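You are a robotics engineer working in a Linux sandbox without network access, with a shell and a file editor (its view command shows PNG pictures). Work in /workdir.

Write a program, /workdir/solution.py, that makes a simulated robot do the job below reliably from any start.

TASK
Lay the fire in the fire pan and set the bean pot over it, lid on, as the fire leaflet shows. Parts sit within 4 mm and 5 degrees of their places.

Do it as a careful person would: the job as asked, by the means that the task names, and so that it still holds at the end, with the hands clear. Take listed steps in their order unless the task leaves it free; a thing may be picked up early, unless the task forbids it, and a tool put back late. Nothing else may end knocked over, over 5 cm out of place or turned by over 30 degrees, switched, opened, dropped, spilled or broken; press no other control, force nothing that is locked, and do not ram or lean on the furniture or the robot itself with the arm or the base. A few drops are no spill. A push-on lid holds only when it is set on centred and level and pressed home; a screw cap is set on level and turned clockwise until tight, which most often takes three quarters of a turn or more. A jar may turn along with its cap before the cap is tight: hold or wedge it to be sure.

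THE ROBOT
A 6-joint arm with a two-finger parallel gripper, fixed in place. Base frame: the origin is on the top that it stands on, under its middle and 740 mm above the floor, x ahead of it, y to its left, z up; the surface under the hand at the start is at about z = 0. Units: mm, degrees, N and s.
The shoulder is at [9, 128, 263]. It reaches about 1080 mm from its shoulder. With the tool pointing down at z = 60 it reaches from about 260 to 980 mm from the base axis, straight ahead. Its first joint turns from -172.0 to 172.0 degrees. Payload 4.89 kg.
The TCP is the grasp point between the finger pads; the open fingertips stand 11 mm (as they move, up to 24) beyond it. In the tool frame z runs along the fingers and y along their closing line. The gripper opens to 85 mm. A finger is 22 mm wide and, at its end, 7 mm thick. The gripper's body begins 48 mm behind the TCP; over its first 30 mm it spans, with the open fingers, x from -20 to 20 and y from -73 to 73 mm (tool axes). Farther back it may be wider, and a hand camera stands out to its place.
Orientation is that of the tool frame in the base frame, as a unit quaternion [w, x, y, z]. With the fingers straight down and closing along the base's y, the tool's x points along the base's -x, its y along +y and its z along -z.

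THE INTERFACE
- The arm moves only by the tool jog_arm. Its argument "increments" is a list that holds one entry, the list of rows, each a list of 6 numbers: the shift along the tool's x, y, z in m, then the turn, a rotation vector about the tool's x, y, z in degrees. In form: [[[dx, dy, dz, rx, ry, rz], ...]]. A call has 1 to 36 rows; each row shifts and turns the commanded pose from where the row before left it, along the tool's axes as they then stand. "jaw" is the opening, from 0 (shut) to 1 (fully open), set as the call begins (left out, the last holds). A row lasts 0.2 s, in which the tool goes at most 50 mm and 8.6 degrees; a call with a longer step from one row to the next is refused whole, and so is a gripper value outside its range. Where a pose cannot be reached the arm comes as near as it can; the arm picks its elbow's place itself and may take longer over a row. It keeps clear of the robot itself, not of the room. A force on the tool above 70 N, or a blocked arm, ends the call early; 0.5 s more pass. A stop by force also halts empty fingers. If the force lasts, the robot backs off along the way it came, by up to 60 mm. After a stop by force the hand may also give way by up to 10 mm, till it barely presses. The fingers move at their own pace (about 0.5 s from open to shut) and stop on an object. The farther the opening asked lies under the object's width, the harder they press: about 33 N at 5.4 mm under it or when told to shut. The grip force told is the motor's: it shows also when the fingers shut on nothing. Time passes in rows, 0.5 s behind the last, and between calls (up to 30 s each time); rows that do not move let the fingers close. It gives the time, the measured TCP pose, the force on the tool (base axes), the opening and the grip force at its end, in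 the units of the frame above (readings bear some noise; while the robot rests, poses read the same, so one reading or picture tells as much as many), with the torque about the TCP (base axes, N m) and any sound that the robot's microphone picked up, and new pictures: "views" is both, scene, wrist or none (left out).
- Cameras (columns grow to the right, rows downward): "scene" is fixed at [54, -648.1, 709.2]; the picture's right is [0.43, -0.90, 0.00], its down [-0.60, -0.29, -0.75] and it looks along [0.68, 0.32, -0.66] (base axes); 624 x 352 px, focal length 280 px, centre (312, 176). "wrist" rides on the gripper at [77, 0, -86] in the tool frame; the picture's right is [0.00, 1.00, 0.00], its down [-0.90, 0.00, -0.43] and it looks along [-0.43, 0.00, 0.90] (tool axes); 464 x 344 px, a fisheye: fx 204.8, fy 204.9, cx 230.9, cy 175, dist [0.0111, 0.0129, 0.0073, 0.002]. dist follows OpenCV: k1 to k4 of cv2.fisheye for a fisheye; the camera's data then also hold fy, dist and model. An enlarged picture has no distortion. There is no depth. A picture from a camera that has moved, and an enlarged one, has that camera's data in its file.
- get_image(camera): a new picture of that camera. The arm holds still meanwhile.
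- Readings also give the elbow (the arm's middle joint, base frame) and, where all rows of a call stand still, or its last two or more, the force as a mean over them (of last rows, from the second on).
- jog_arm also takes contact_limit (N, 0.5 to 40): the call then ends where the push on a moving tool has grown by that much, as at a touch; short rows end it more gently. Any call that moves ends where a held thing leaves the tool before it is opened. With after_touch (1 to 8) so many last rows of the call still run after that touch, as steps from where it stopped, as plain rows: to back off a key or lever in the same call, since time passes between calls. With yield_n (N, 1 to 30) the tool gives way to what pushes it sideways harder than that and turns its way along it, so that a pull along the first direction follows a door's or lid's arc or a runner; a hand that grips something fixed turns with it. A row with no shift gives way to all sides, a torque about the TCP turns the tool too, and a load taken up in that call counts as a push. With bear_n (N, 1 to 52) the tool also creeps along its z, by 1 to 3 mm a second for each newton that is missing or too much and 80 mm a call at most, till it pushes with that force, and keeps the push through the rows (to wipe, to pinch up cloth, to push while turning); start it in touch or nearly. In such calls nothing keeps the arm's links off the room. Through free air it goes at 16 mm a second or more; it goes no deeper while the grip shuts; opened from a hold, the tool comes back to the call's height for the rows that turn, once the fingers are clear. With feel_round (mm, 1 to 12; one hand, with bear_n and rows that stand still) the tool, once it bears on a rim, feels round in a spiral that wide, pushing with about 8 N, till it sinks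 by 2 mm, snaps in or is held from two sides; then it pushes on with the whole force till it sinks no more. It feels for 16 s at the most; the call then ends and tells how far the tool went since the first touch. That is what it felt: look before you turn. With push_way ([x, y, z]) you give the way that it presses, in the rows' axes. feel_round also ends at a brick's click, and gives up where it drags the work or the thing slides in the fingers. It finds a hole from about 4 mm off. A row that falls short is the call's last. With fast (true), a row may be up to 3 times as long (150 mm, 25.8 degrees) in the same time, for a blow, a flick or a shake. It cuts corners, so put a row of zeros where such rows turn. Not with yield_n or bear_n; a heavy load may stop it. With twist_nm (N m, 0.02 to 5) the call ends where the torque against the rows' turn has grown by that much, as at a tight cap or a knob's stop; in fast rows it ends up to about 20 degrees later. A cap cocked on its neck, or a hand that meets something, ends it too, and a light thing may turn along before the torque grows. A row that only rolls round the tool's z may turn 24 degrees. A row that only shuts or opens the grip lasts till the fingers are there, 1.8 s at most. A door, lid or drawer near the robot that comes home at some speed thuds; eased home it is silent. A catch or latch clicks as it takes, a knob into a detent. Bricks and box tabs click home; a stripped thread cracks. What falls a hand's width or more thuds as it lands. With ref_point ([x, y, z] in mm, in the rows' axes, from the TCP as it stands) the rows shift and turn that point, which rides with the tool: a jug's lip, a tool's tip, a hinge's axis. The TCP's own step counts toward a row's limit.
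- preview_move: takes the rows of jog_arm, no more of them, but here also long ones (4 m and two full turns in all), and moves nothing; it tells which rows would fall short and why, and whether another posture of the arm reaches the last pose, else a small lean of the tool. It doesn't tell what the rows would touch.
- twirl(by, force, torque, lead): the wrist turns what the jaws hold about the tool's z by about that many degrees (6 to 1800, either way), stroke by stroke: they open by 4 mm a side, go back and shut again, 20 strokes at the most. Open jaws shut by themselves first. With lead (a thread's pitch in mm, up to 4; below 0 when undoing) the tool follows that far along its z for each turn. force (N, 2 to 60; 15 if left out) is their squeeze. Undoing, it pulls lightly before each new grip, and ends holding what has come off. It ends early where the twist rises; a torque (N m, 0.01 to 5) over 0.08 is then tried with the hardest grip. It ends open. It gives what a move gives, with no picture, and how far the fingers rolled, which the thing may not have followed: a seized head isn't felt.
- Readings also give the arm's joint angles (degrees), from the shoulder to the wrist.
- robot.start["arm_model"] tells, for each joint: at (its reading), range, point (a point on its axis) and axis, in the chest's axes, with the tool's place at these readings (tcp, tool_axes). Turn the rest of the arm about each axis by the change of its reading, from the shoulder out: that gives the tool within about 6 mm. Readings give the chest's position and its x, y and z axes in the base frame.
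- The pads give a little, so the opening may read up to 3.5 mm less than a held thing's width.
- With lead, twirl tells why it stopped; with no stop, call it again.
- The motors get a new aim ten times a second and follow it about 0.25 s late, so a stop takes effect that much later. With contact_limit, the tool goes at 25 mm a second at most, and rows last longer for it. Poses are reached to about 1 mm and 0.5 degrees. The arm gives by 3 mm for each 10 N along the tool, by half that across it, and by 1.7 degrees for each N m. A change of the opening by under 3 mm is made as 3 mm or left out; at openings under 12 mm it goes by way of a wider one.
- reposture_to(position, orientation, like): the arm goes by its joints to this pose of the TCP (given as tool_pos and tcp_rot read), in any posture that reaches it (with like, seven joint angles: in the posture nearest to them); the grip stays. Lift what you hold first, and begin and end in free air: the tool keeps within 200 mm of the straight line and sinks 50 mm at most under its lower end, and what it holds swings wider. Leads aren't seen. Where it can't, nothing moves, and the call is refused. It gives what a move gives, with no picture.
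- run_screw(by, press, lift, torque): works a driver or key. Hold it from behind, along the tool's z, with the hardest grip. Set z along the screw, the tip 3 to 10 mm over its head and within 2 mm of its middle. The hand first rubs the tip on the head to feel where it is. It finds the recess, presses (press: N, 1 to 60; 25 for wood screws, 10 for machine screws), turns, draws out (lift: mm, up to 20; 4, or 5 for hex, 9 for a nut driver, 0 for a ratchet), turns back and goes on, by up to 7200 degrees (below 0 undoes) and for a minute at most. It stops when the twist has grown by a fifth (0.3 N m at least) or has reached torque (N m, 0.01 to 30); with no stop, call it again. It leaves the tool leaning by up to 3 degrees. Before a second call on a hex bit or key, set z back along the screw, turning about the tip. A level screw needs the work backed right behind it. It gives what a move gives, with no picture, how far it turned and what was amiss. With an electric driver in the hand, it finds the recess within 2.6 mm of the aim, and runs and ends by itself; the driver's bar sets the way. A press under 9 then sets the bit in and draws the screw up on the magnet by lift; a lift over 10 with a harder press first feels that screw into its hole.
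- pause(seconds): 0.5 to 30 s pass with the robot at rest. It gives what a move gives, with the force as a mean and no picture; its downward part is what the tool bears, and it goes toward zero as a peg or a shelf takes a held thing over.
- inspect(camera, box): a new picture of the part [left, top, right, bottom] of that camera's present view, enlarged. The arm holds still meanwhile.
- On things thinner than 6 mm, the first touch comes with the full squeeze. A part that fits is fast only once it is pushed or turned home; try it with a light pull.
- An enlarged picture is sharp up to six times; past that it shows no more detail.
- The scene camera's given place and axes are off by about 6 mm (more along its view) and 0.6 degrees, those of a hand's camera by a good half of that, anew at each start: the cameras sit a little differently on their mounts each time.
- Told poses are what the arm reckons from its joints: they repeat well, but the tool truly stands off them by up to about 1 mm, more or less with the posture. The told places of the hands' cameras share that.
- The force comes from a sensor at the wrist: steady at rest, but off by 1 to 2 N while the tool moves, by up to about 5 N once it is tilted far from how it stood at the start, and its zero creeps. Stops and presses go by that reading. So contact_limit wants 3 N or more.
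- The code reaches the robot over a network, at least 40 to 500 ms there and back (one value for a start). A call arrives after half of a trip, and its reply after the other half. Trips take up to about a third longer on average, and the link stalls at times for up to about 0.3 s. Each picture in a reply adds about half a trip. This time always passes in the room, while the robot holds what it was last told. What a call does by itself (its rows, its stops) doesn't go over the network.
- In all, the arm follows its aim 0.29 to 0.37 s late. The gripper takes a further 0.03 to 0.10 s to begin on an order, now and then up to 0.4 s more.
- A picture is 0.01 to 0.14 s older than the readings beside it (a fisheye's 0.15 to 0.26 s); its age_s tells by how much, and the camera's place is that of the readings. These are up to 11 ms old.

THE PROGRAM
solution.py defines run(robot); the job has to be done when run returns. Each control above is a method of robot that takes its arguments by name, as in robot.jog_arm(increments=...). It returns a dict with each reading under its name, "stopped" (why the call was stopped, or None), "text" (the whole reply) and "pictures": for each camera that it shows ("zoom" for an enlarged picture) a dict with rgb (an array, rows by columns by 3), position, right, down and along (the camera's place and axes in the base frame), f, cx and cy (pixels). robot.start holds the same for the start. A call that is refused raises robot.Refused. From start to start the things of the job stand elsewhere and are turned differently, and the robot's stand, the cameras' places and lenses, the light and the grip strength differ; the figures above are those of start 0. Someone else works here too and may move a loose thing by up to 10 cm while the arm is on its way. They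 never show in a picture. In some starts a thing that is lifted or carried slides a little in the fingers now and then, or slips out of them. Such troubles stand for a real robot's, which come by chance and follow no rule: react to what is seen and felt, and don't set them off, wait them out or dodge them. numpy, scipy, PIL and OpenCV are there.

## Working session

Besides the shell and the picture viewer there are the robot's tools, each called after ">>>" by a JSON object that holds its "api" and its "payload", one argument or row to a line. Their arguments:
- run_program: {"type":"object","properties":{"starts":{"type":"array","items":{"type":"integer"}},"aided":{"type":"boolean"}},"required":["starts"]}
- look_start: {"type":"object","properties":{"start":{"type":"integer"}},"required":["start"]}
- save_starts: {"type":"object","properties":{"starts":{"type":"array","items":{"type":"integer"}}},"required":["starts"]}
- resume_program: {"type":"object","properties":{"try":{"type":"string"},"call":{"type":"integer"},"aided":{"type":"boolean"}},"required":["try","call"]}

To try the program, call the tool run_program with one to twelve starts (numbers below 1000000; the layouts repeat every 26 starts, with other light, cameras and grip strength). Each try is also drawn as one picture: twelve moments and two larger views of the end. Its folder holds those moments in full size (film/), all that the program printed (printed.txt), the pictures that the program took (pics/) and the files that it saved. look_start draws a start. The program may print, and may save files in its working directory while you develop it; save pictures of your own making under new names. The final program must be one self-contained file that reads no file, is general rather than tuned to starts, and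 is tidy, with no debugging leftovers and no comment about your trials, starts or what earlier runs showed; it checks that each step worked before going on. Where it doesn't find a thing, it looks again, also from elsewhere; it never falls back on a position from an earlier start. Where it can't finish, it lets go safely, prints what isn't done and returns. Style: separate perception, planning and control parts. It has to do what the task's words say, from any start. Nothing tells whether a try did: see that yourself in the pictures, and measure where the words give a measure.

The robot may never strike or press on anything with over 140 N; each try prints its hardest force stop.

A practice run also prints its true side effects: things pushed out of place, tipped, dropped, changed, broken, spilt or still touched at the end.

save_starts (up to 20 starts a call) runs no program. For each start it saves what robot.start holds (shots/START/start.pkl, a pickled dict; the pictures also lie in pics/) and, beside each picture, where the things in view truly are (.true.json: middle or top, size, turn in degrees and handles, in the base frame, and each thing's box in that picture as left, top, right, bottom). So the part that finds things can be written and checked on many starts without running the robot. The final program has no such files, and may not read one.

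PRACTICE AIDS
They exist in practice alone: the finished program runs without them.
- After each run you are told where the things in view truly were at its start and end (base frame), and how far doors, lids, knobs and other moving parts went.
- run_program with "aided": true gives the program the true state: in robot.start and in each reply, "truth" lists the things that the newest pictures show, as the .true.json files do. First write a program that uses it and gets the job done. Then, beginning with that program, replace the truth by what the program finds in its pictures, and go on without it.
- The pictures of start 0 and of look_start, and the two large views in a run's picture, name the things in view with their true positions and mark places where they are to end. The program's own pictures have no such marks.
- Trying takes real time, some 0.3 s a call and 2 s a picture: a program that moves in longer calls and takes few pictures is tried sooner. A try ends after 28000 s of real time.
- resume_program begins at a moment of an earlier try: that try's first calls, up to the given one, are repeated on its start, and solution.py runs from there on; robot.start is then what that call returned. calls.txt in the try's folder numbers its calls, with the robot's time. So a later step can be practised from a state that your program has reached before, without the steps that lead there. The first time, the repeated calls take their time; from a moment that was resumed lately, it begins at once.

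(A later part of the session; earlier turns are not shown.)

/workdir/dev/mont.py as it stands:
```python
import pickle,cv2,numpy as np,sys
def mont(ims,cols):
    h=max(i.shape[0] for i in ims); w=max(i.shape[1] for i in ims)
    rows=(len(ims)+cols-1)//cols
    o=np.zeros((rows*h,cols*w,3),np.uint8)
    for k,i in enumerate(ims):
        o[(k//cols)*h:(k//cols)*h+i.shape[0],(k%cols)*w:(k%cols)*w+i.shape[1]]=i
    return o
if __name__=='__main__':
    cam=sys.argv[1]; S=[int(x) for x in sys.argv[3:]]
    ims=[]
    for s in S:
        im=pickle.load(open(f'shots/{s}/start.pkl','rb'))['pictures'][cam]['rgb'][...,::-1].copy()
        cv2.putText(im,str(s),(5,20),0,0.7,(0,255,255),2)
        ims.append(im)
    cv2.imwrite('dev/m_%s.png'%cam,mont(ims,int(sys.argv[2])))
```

View /workdir/dev/m_scene.png

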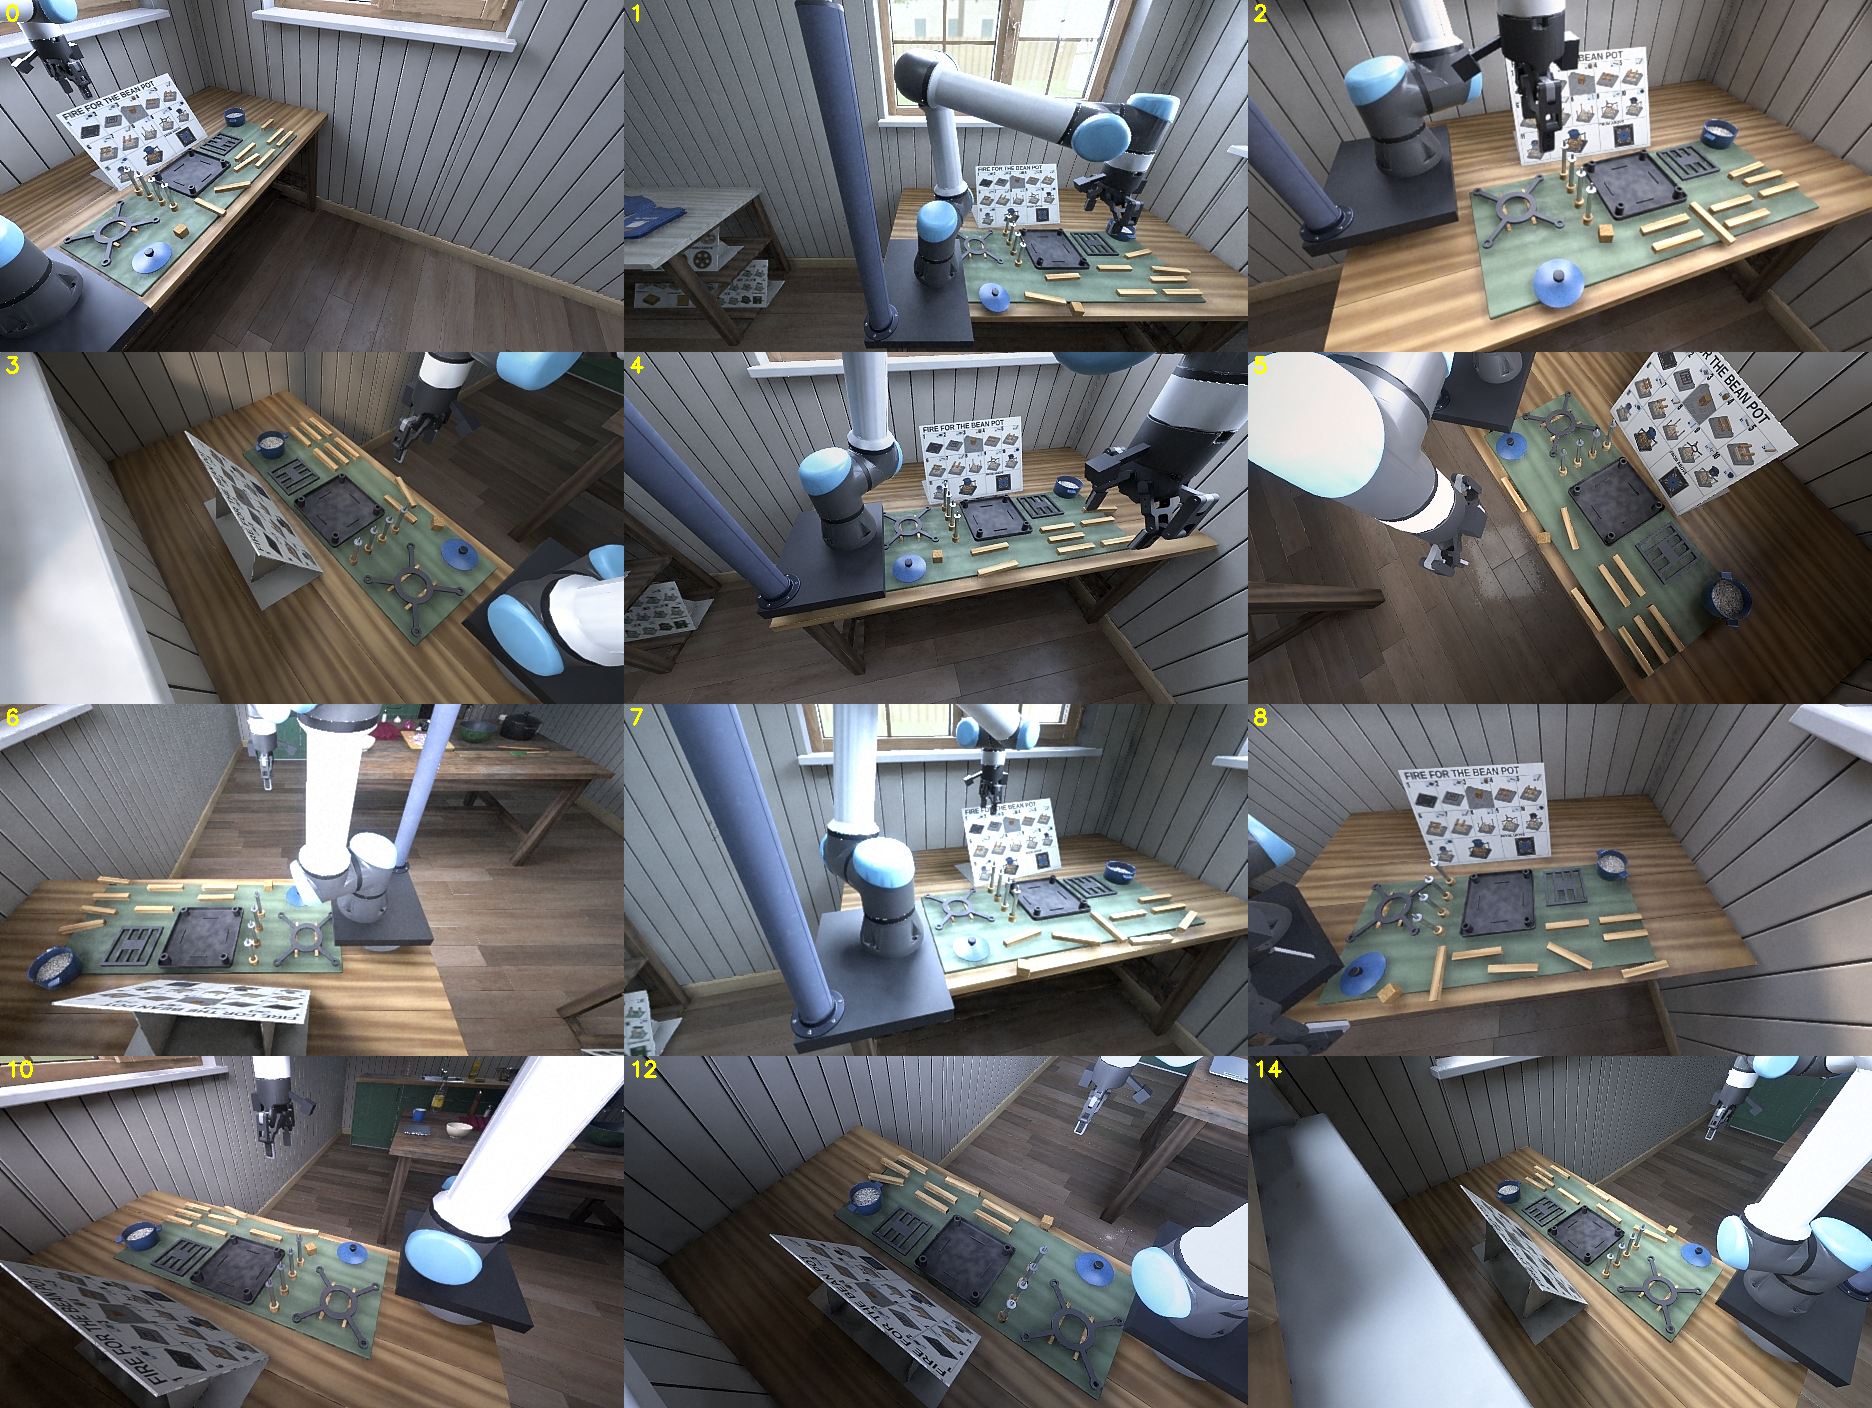

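View /workdir/dev/m_wrist.png

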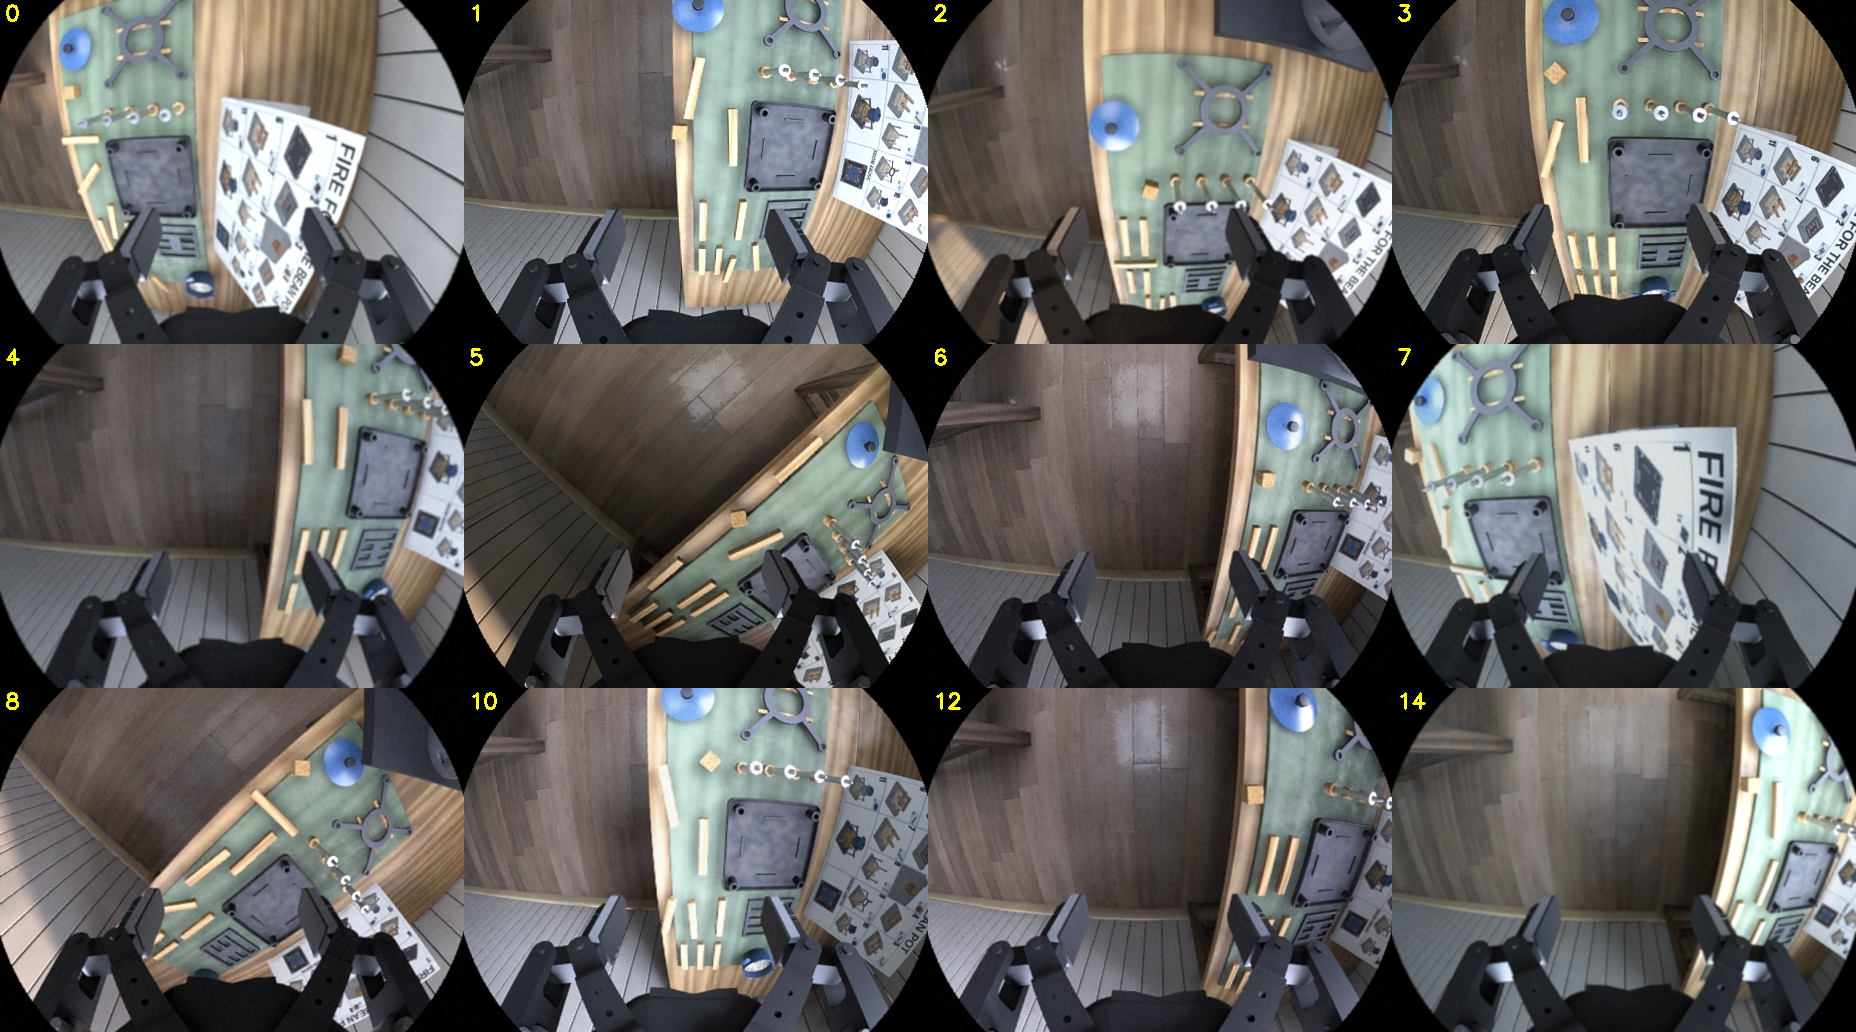

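```bash
cd /workdir; cat > dev/base.py <<'E'
import numpy as np, cv2, pickle
from scipy.spatial.transform import Rotation as Rot
def quat2R(q): return Rot.from_quat([q[1],q[2],q[3],q[0]]).as_matrix()
def down(yaw=0.0,pitch=0.0,roll=0.0):
    R0=np.diag([-1.,1,-1])
    return Rot.from_euler('z',yaw,degrees=True).as_matrix()@R0@Rot.from_euler('yx',[pitch,roll],degrees=True).as_matrix()
class Arm:
    def __init__(s,robot):
        s.r=robot; s.last=robot.start
        s.p=np.array(robot.start['tool_pos'],float); s.R=quat2R(robot.start['tcp_rot'])
    def rows(s,wps,step=45,rs=8):
        rows=[];p,R=s.p,s.R
        for (p1,R1) in wps:
            p1=np.array(p1,float)
            if R1 is None: R1=R
            rv=Rot.from_matrix(R.T@R1).as_rotvec(degrees=True)
            n=int(max(1,np.ceil(np.linalg.norm(p1-p)/step),np.ceil(np.linalg.norm(rv)/rs)))
            d=(p1-p)/n
            for i in range(n):
                rows.append(list(R.T@d/1000)+list(rv/n))
                R=R@Rot.from_rotvec(rv/n,degrees=True).as_matrix()
            p=p1
        return rows,p,R
    def go(s,p,R=None,step=45,**kw):
        rows,p,R=s.rows([(p,R)],step)
        while rows:
            c,rows=rows[:36],rows[36:]
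            k=dict(kw)
            if rows: k.pop('views',None)
            s.last=s.r.jog_arm(increments=[[[float(x) for x in r] for r in c]],**k)
        s.p,s.R=p,R
        if s.last['stopped']:
            s.p=np.array(s.last['tool_pos'],float); s.R=quat2R(s.last['tcp_rot'])
        return s.last
E
cat dev/base.py > solution.py; cat >> solution.py <<'E'
def run(robot):
    a=Arm(robot)
    # start 3: leaflet behind the pan at +y
    for b in ([0,0,624,352],):
        pass
    r=a.go([600,60,330],down(90,0),views='wrist'); print(r['text'])
    r=a.go([600,170,260],down(90,-35),views='wrist'); print(r['text'])
    r=a.go([600,170,260],down(90,35),views='wrist'); print(r['text'])
    r=robot.inspect(camera='wrist',box=[130,50,330,200]); print(r['text']); print({k:v for k,v in r['pictures']['zoom'].items() if k!='rgb'}, r['pictures']['zoom']['rgb'].shape)
E
python3 -c "
import sys; sys.path.insert(0,'dev')
from base import *
print(down(90,35))"
```

```text
[[-1.81888292e-16 -1.00000000e+00 -1.27359553e-16]
 [-8.19152044e-01  2.22044605e-16 -5.73576436e-01]
 [ 5.73576436e-01  0.00000000e+00 -8.19152044e-01]]
```

```bash
cd /workdir; cat dev/base.py > solution.py; cat >> solution.py <<'E'
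def run(robot):
    a=Arm(robot)
    r=a.go([600,60,330],down(90,0),views='wrist'); print(r['text'])
    r=a.go([600,150,230],down(90,-35),views='wrist'); print(r['text'])
    for x in (130,230):
      for y in (40,120):
        r=robot.inspect(camera='wrist',box=[x-10,y,x+110,y+90]); print(r['text']); print({k:v for k,v in r['pictures']['zoom'].items() if k!='rgb'}, r['pictures']['zoom']['rgb'].shape)
E
```

```text
(no output)
```

>>> {"api": "run_program", "payload": {
  "starts": [3],
  "aided": true
}}

```text
start 3: the program ran to its end; ended at 6 s after 6 calls; force stops 0; side effects: none; picture: runs/004_start3/film.png
truly, at the start (base frame, mm): fire grate middle [800.0, 143.0, 18.0], turned 0.0 degrees; fire starter middle [367.0, -79.0, 27.0], turned 130.0 degrees; kindling stick middle [476.0, -37.0, 21.0], turned -180.0 degrees; kindling stick middle [513.0, -103.0, 21.0], turned -22.0 degrees; kindling stick middle [790.0, 10.0, 21.0], turned 0.0 degrees; kindling stick middle [790.0, -39.0, 21.0], turned 0.0 degrees; kindling stick middle [790.0, -88.0, 21.0], turned 0.0 degrees; kindling stick middle [947.0, 10.0, 21.0], turned 0.0 degrees; kindling stick middle [947.0, -39.0, 21.0], turned 0.0 degrees; kindling stick middle [947.0, -88.0, 21.0], turned 0.0 degrees; steel leg middle [430.0, 33.0, 76.0], turned 0.0 degrees; steel leg middle [430.0, 88.0, 76.0], turned 0.0 degrees; steel leg middle [430.0, 143.0, 76.0], turned 0.0 degrees; steel leg middle [430.0, 198.0, 76.0], turned 0.0 degrees; pot ring middle [280.0, 123.0, 25.0], turned 0.0 degrees; blue bean pot middle [950.0, 133.0, 40.0], turned 0.0 degrees
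truly, at the end (base frame, mm): fire grate middle [800.0, 143.0, 18.0], turned 0.0 degrees; fire starter middle [367.0, -79.0, 27.0], turned 130.0 degrees; kindling stick middle [476.0, -37.0, 21.0], turned -180.0 degrees; kindling stick middle [513.0, -103.0, 21.0], turned -22.0 degrees; kindling stick middle [790.0, 10.0, 21.0], turned 0.0 degrees; kindling stick middle [790.0, -39.0, 21.0], turned 0.0 degrees; kindling stick middle [790.0, -88.0, 21.0], turned 0.0 degrees; kindling stick middle [947.0, 10.0, 21.0], turned 0.0 degrees; kindling stick middle [947.0, -39.0, 21.0], turned 0.0 degrees; kindling stick middle [947.0, -88.0, 21.0], turned 0.0 degrees; steel leg middle [430.0, 33.0, 76.0], turned 0.0 degrees; steel leg middle [430.0, 88.0, 76.0], turned 0.0 degrees; steel leg middle [430.0, 143.0, 76.0], turned 0.0 degrees; steel leg middle [430.0, 198.0, 76.0], turned 0.0 degrees; pot ring middle [280.0, 123.0, 25.0], turned 0.0 degrees; blue bean pot middle [950.0, 133.0, 40.0], turned 0.0 degrees
time_s: 3.1
tool_pos: [600.0, 59.9, 328.9]
tcp_rot: [-0.001, -0.706, 0.708, 0.0]
contact_force: [0.3, -0.2, -0.3]
moment: [0.03, 0.05, -0.01]
grip_width: 85.1
grasp_force: 0.1
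joint angles: [-7.9, 7.0, 0.0, 99.8, 106.7, 90.1, -97.7]
elbow: [112.0, 0.1, 684.9]
joints allow a turn about the tool's z of: [270.0, -70.0]
chest position: [-0.0, -0.1, 263.0]
chest axes: [[1.0, 0.0, 0.0], [0.0, 1.0, 0.0], [0.0, 0.0, 1.0]]
time_s: 4.9
tool_pos: [600.0, 149.9, 229.6]
tcp_rot: [0.213, -0.674, 0.674, 0.213]
contact_force: [1.5, 0.5, -0.8]
moment: [0.09, 0.15, 0.16]
grip_width: 85.1
grasp_force: 0.1
joint angles: [-13.2, 14.7, 0.0, 111.3, 116.9, 56.1, -106.0]
elbow: [166.0, -18.0, 674.0]
joints allow a turn about the tool's z of: [280.0, -70.0]
chest position: [-0.0, -0.1, 263.0]
chest axes: [[1.0, 0.0, 0.0], [0.0, 1.0, 0.0], [0.0, 0.0, 1.0]]
2.99 times; it has an f, cx and cy of its own
{'position': array([600.2,  36.6, 255.5]), 'right': array([-1.e+00, -1.e-03, -8.e-04]), 'down': array([-0.0011,  0.492 ,  0.8705]), 'along': array([-5.000e-04,  8.705e-01, -4.920e-01]), 'f': 612.2, 'cx': 432.1, 'cy': 563.0, 'age_s': 0.178} (464, 464, 3)
3.44 times; it has an f, cx and cy of its own
{'position': array([600.2,  36.6, 255.5]), 'right': array([-1.e+00, -9.e-04, -9.e-04]), 'down': array([-0.0012,  0.4919,  0.8706]), 'along': array([-3.000e-04,  8.706e-01, -4.919e-01]), 'f': 703.9, 'cx': 431.7, 'cy': 271.7, 'age_s': 0.174} (464, 464, 3)
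3.00 times; it has an f, cx and cy of its own
{'position': array([600.2,  36.6, 255.4]), 'right': array([-1.   , -0.001, -0.001]), 'down': array([-0.0013,  0.492 ,  0.8706]), 'along': array([-3.000e-04,  8.706e-01, -4.920e-01]), 'f': 615.2, 'cx': 38.1, 'cy': 563.5, 'age_s': 0.171} (464, 464, 3)
3.45 times; it has an f, cx and cy of its own
{'position': array([600.1,  36.6, 255.5]), 'right': array([-1.e+00, -1.e-03, -9.e-04]), 'down': array([-0.0013,  0.492 ,  0.8705]), 'along': array([-4.000e-04,  8.705e-01, -4.920e-01]), 'f': 706.5, 'cx': 38.6, 'cy': 271.8, 'age_s': 0.16} (464, 464, 3)
```

```bash
cd /workdir; ls -R runs/004_start3; cat runs/004_start3/calls.txt; cat > dev/m.py <<'E'
import sys,cv2
sys.path.insert(0,'/workdir/dev')
from mont import mont
out=sys.argv[1]; cols=int(sys.argv[2]); sc=float(sys.argv[3])
ims=[]
for f in sys.argv[4:]:
    im=cv2.imread(f); im=cv2.resize(im,None,fx=sc,fy=sc,interpolation=cv2.INTER_CUBIC if sc>=1 else cv2.INTER_AREA)
    cv2.putText(im,f.split('/')[-1][:-4],(5,14),0,0.45,(0,255,255),1); ims.append(im)
cv2.imwrite(out,mont(ims,cols))
E
python3 dev/m.py dev/a.png 3 1.3 runs/004_start3/pics/00[1-9]*.png
```

```text
runs/004_start3:
calls.txt
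film
film.png
pics
printed.txt
solution.py

runs/004_start3/film:
00_0s.png
01_0s.png
02_0s.png
03_5s.png
04_5s.png
05_5s.png
06_5s.png
07_5s.png
08_5s.png
09_6s.png
10_6s.png
11_6s.png

runs/004_start3/pics:
000_scene.json
000_scene.png
000_wrist.json
000_wrist.png
001_wrist.json
001_wrist.png
002_wrist.json
002_wrist.png
003_zoom.json
003_zoom.png
005_zoom.json
005_zoom.png
006_zoom.json
006_zoom.png
007_zoom.json
007_zoom.png
1 3.1 s jog_arm
2 4.9 s jog_arm
3 5.1 s inspect
4 5.3 s inspect
5 5.6 s inspect
6 5.8 s inspect
```

View /workdir/dev/a.png

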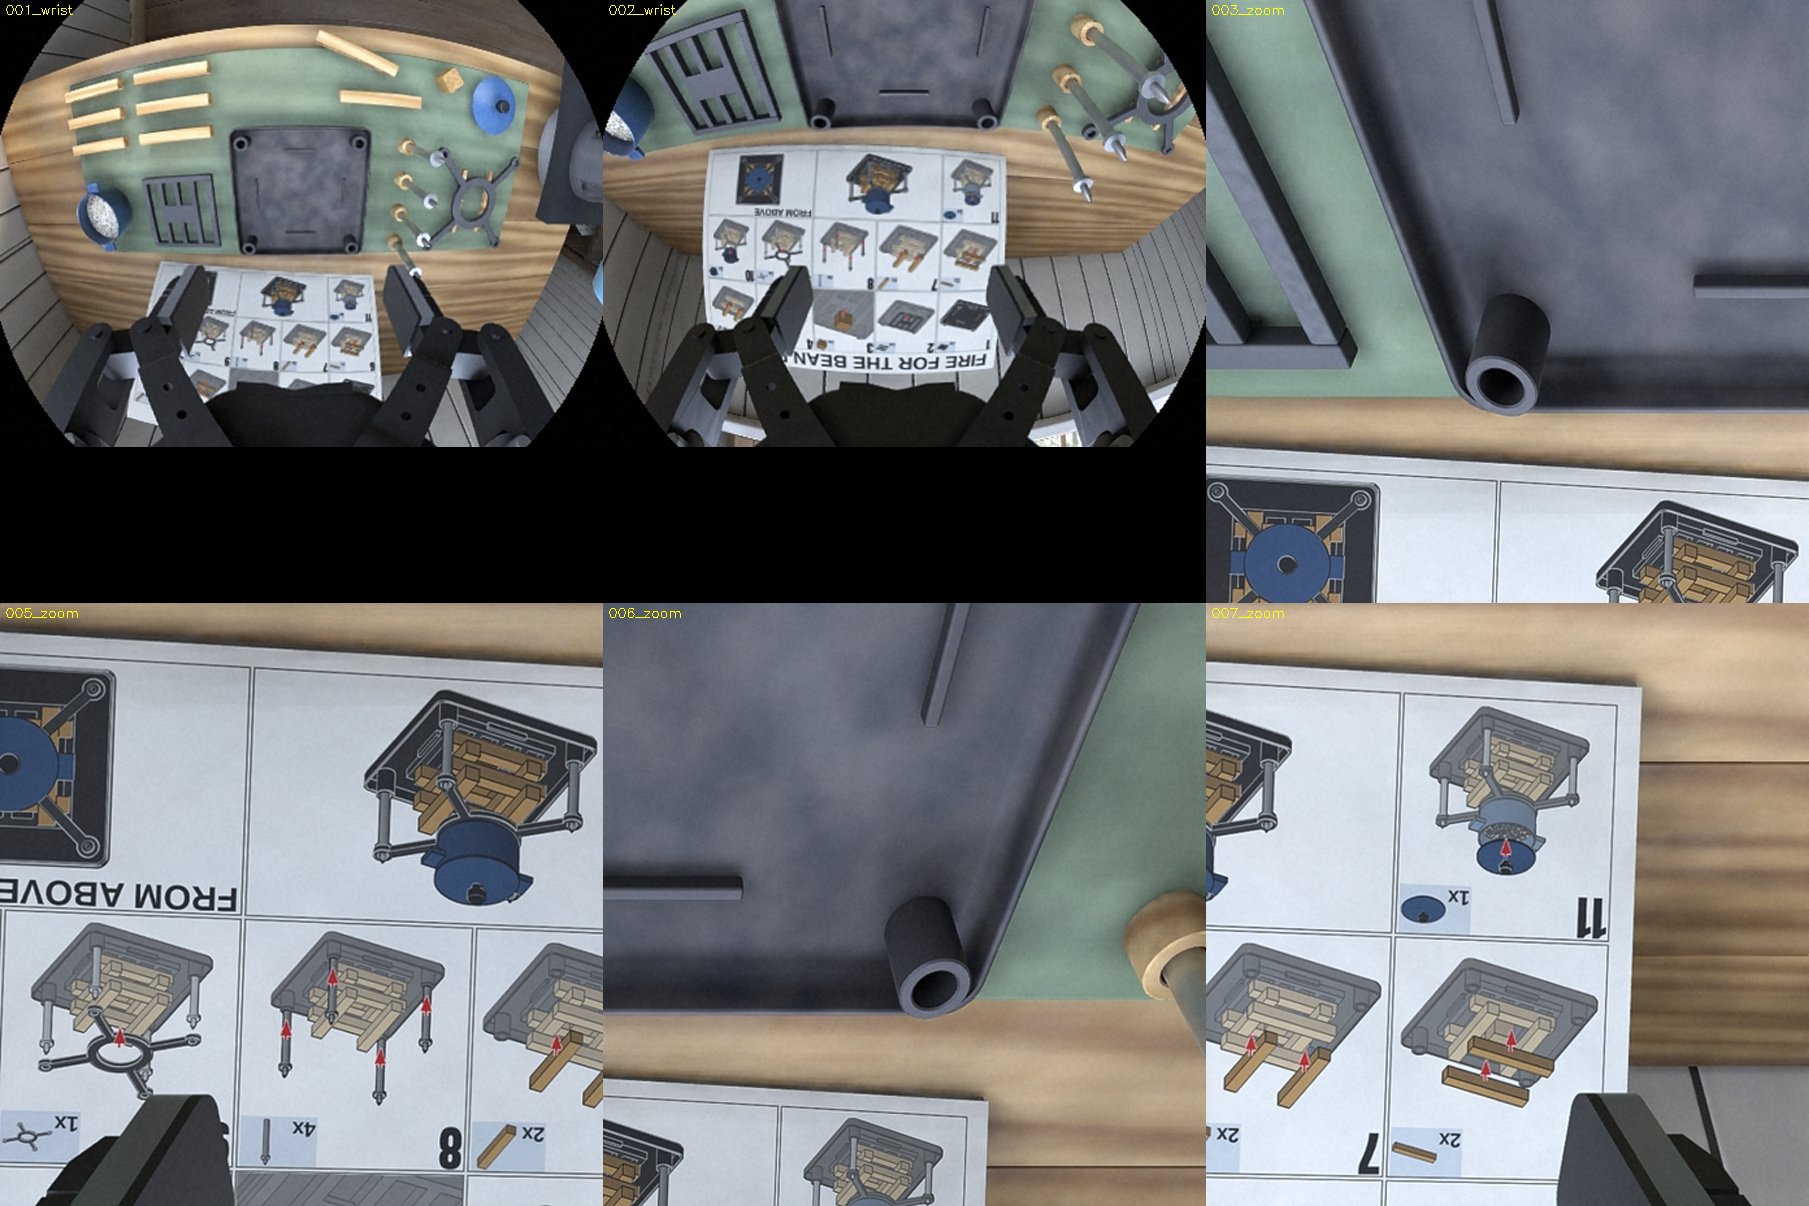

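View /workdir/runs/004_start3/film.png

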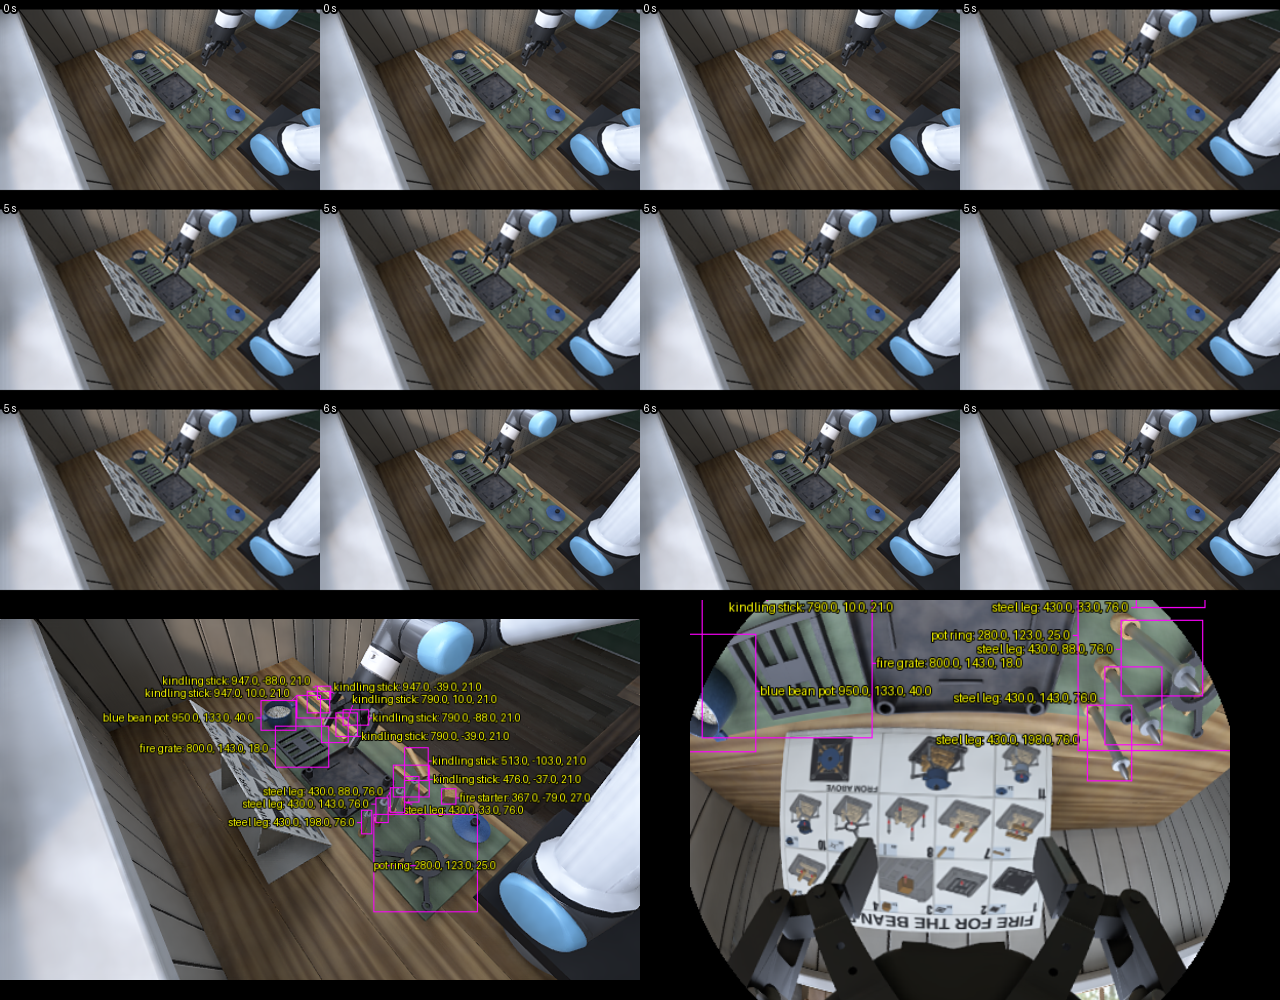

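```bash
cd /workdir; cat dev/base.py > solution.py; cat >> solution.py <<'E'
def run(robot):
    a=Arm(robot)
    r=a.go([600,60,330],down(90,0))
    r=a.go([610,190,270],down(90,-52),views='wrist'); print(r['text'])
    for y in (30,80,130,180):
      for x in range(100,340,55):
        r=robot.inspect(camera='wrist',box=[x,y,x+66,y+66])
E
```

```text
(no output)
```

>>> {"api": "run_program", "payload": {
  "starts": [3]
}}

```text
start 3: the program ran to its end; ended at 10 s after 22 calls; force stops 0; side effects: none; picture: runs/005_start3/film.png
truly, at the start (base frame, mm): fire grate middle [800.0, 143.0, 18.0], turned 0.0 degrees; fire starter middle [367.0, -79.0, 27.0], turned 130.0 degrees; kindling stick middle [476.0, -37.0, 21.0], turned -180.0 degrees; kindling stick middle [513.0, -103.0, 21.0], turned -22.0 degrees; kindling stick middle [790.0, 10.0, 21.0], turned 0.0 degrees; kindling stick middle [790.0, -39.0, 21.0], turned 0.0 degrees; kindling stick middle [790.0, -88.0, 21.0], turned 0.0 degrees; kindling stick middle [947.0, 10.0, 21.0], turned 0.0 degrees; kindling stick middle [947.0, -39.0, 21.0], turned 0.0 degrees; kindling stick middle [947.0, -88.0, 21.0], turned 0.0 degrees; steel leg middle [430.0, 33.0, 76.0], turned 0.0 degrees; steel leg middle [430.0, 88.0, 76.0], turned 0.0 degrees; steel leg middle [430.0, 143.0, 76.0], turned 0.0 degrees; steel leg middle [430.0, 198.0, 76.0], turned 0.0 degrees; pot ring middle [280.0, 123.0, 25.0], turned 0.0 degrees; blue bean pot middle [950.0, 133.0, 40.0], turned 0.0 degrees
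truly, at the end (base frame, mm): fire grate middle [800.0, 143.0, 18.0], turned 0.0 degrees; fire starter middle [367.0, -79.0, 27.0], turned 130.0 degrees; kindling stick middle [476.0, -37.0, 21.0], turned -180.0 degrees; kindling stick middle [513.0, -103.0, 21.0], turned -22.0 degrees; kindling stick middle [790.0, 10.0, 21.0], turned 0.0 degrees; kindling stick middle [790.0, -39.0, 21.0], turned 0.0 degrees; kindling stick middle [790.0, -88.0, 21.0], turned 0.0 degrees; kindling stick middle [947.0, 10.0, 21.0], turned 0.0 degrees; kindling stick middle [947.0, -39.0, 21.0], turned 0.0 degrees; steel leg middle [430.0, 33.0, 76.0], turned 0.0 degrees; steel leg middle [430.0, 88.0, 76.0], turned 0.0 degrees; steel leg middle [430.0, 143.0, 76.0], turned 0.0 degrees; steel leg middle [430.0, 198.0, 76.0], turned 0.0 degrees; pot ring middle [280.0, 123.0, 25.0], turned 0.0 degrees; blue bean pot middle [950.0, 133.0, 40.0], turned 0.0 degrees; blue pot lid middle [265.0, -54.0, 31.0], turned 0.0 degrees
time_s: 5.2
tool_pos: [609.9, 189.7, 269.3]
tcp_rot: [0.312, -0.635, 0.636, 0.308]
contact_force: [2.0, 0.8, -0.9]
moment: [0.18, 0.12, 0.26]
grip_width: 85.1
grasp_force: 0.0
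joint angles: [-14.2, 15.7, 0.0, 109.2, 107.9, 40.1, -112.1]
elbow: [173.0, -22.1, 672.1]
joints allow a turn about the tool's z of: [280.0, -60.0]
chest position: [-0.0, -0.1, 263.0]
chest axes: [[1.0, 0.0, 0.0], [0.0, 1.0, 0.0], [0.0, 0.0, 1.0]]
```

```bash
cd /workdir; cat > dev/stitch.py <<'E'
import cv2,json,glob,numpy as np
fs=sorted(glob.glob('runs/005_start3/pics/*zoom.png'))
F=1500;W=2000;H=1800;cx=1000;cy=1300
out=np.zeros((H,W,3),np.uint8)
for f in fs:
    c=json.load(open(f[:-3]+'json'));im=cv2.imread(f)
    s=F/c['f']
    M=np.array([[s,0,cx-s*c['cx']],[0,s,cy-s*c['cy']]])
    w=cv2.warpAffine(im,M,(W,H),flags=cv2.INTER_CUBIC); m=cv2.warpAffine(np.ones(im.shape[:2],np.uint8),M,(W,H),flags=cv2.INTER_NEAREST)
    m=cv2.erode(m,np.ones((5,5)))
    out[m>0]=w[m>0]
cv2.imwrite('dev/leaf.png',out[::-1,::-1])
E
python3 dev/stitch.py
```

```text
(no output)
```

View /workdir/dev/leaf.png

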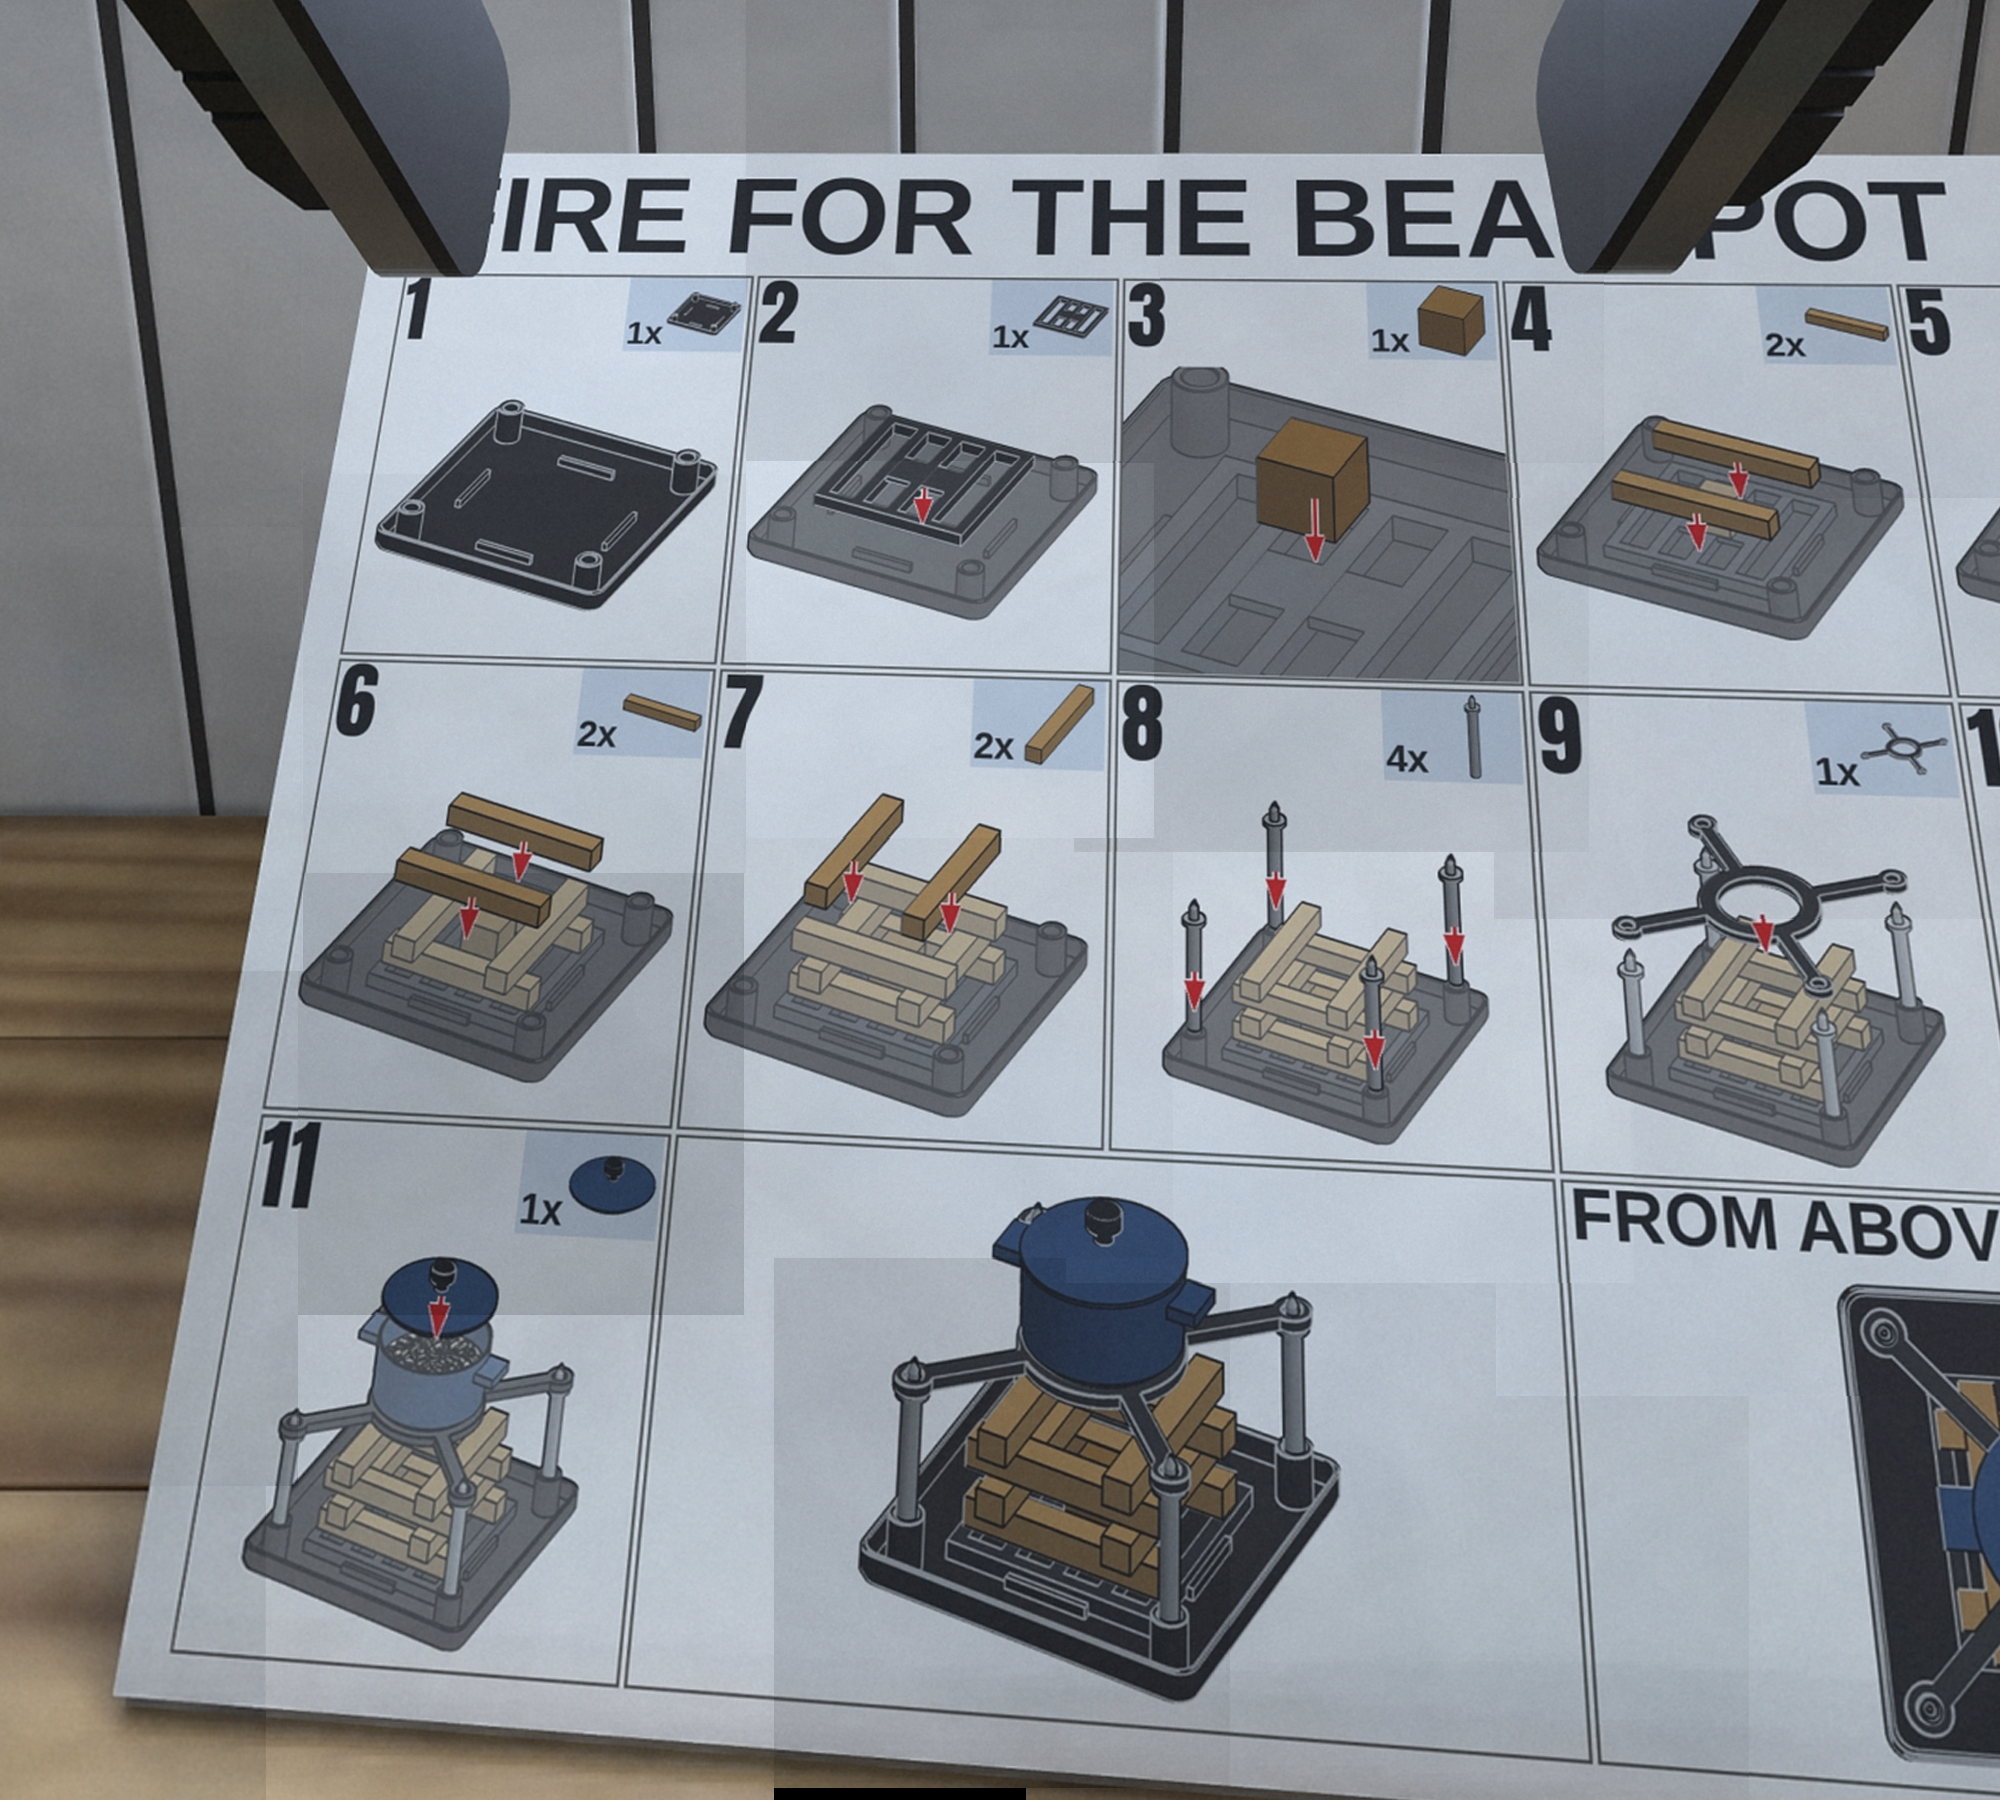

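```bash
cd /workdir; cat dev/base.py > solution.py; cat >> solution.py <<'E'
def proj(pic,P):
    d=np.array(P,float)-pic['position']; x,y,z=d@pic['right'],d@pic['down'],d@pic['along']
    r=np.hypot(x,y); th=np.arctan2(r,z); k=pic['dist']
    td=th*(1+k[0]*th**2+k[1]*th**4+k[2]*th**6+k[3]*th**8)
    return pic['cx']+pic['f']*td*x/max(r,1e-9),pic['cy']+pic['fy']*td*y/max(r,1e-9)
def run(robot):
    a=Arm(robot)
    r=a.go([600,60,330],down(90,0))
    for X in (560,740):
      r=a.go([X,235,235],down(90,-42),views='wrist'); print(r['text'])
      for y in (20,80,140):
        for x in (130,190,250):
          r=robot.inspect(camera='wrist',box=[x,y,x+76,y+76])
E
```

```text
(no output)
```

>>> {"api": "run_program", "payload": {
  "starts": [3]
}}

```text
start 3: the program ran to its end; ended at 11 s after 21 calls; force stops 0; side effects: none; picture: runs/006_start3/film.png
truly, at the start (base frame, mm): fire grate middle [800.0, 143.0, 18.0], turned 0.0 degrees; fire starter middle [367.0, -79.0, 27.0], turned 130.0 degrees; kindling stick middle [476.0, -37.0, 21.0], turned -180.0 degrees; kindling stick middle [513.0, -103.0, 21.0], turned -22.0 degrees; kindling stick middle [790.0, 10.0, 21.0], turned 0.0 degrees; kindling stick middle [790.0, -39.0, 21.0], turned 0.0 degrees; kindling stick middle [790.0, -88.0, 21.0], turned 0.0 degrees; kindling stick middle [947.0, 10.0, 21.0], turned 0.0 degrees; kindling stick middle [947.0, -39.0, 21.0], turned 0.0 degrees; kindling stick middle [947.0, -88.0, 21.0], turned 0.0 degrees; steel leg middle [430.0, 33.0, 76.0], turned 0.0 degrees; steel leg middle [430.0, 88.0, 76.0], turned 0.0 degrees; steel leg middle [430.0, 143.0, 76.0], turned 0.0 degrees; steel leg middle [430.0, 198.0, 76.0], turned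 0.0 degrees; pot ring middle [280.0, 123.0, 25.0], turned 0.0 degrees; blue bean pot middle [950.0, 133.0, 40.0], turned 0.0 degrees
truly, at the end (base frame, mm): fire grate middle [800.0, 143.0, 18.0], turned 0.0 degrees; fire starter middle [367.0, -79.0, 27.0], turned 130.0 degrees; kindling stick middle [476.0, -37.0, 21.0], turned -180.0 degrees; kindling stick middle [513.0, -103.0, 21.0], turned -22.0 degrees; kindling stick middle [790.0, 10.0, 21.0], turned 0.0 degrees; kindling stick middle [790.0, -39.0, 21.0], turned 0.0 degrees; kindling stick middle [790.0, -88.0, 21.0], turned 0.0 degrees; kindling stick middle [947.0, 10.0, 21.0], turned 0.0 degrees; kindling stick middle [947.0, -39.0, 21.0], turned 0.0 degrees; kindling stick middle [947.0, -88.0, 21.0], turned 0.0 degrees; steel leg middle [430.0, 33.0, 76.0], turned 0.0 degrees; steel leg middle [430.0, 88.0, 76.0], turned 0.0 degrees; steel leg middle [430.0, 143.0, 76.0], turned 0.0 degrees; steel leg middle [430.0, 198.0, 76.0], turned 0.0 degrees; pot ring middle [280.0, 123.0, 25.0], turned 0.0 degrees; blue bean pot middle [950.0, 133.0, 40.0], turned 0.0 degrees
time_s: 5.0
tool_pos: [559.9, 235.0, 234.4]
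tcp_rot: [0.253, -0.66, 0.661, 0.251]
contact_force: [2.4, 0.2, -0.8]
moment: [0.18, 0.23, 0.26]
grip_width: 85.1
grasp_force: 0.0
joint angles: [-7.0, 12.0, 0.0, 118.3, 124.3, 48.6, -99.1]
elbow: [148.0, -4.1, 679.1]
joints allow a turn about the tool's z of: [270.0, -70.0]
chest position: [-0.0, -0.1, 263.0]
chest axes: [[1.0, 0.0, 0.0], [0.0, 1.0, 0.0], [0.0, 0.0, 1.0]]
time_s: 8.9
tool_pos: [740.6, 235.4, 234.6]
tcp_rot: [0.252, -0.66, 0.661, 0.253]
contact_force: [2.2, 1.3, -1.4]
moment: [0.08, 0.18, 0.23]
grip_width: 85.1
grasp_force: 0.1
joint angles: [-5.1, 33.1, 0.0, 86.9, 115.5, 48.4, -96.7]
elbow: [292.0, -14.1, 618.9]
joints allow a turn about the tool's z of: [270.0, -70.0]
chest position: [-0.0, -0.1, 263.0]
chest axes: [[1.0, 0.0, 0.0], [0.0, 1.0, 0.0], [0.0, 0.0, 1.0]]
```

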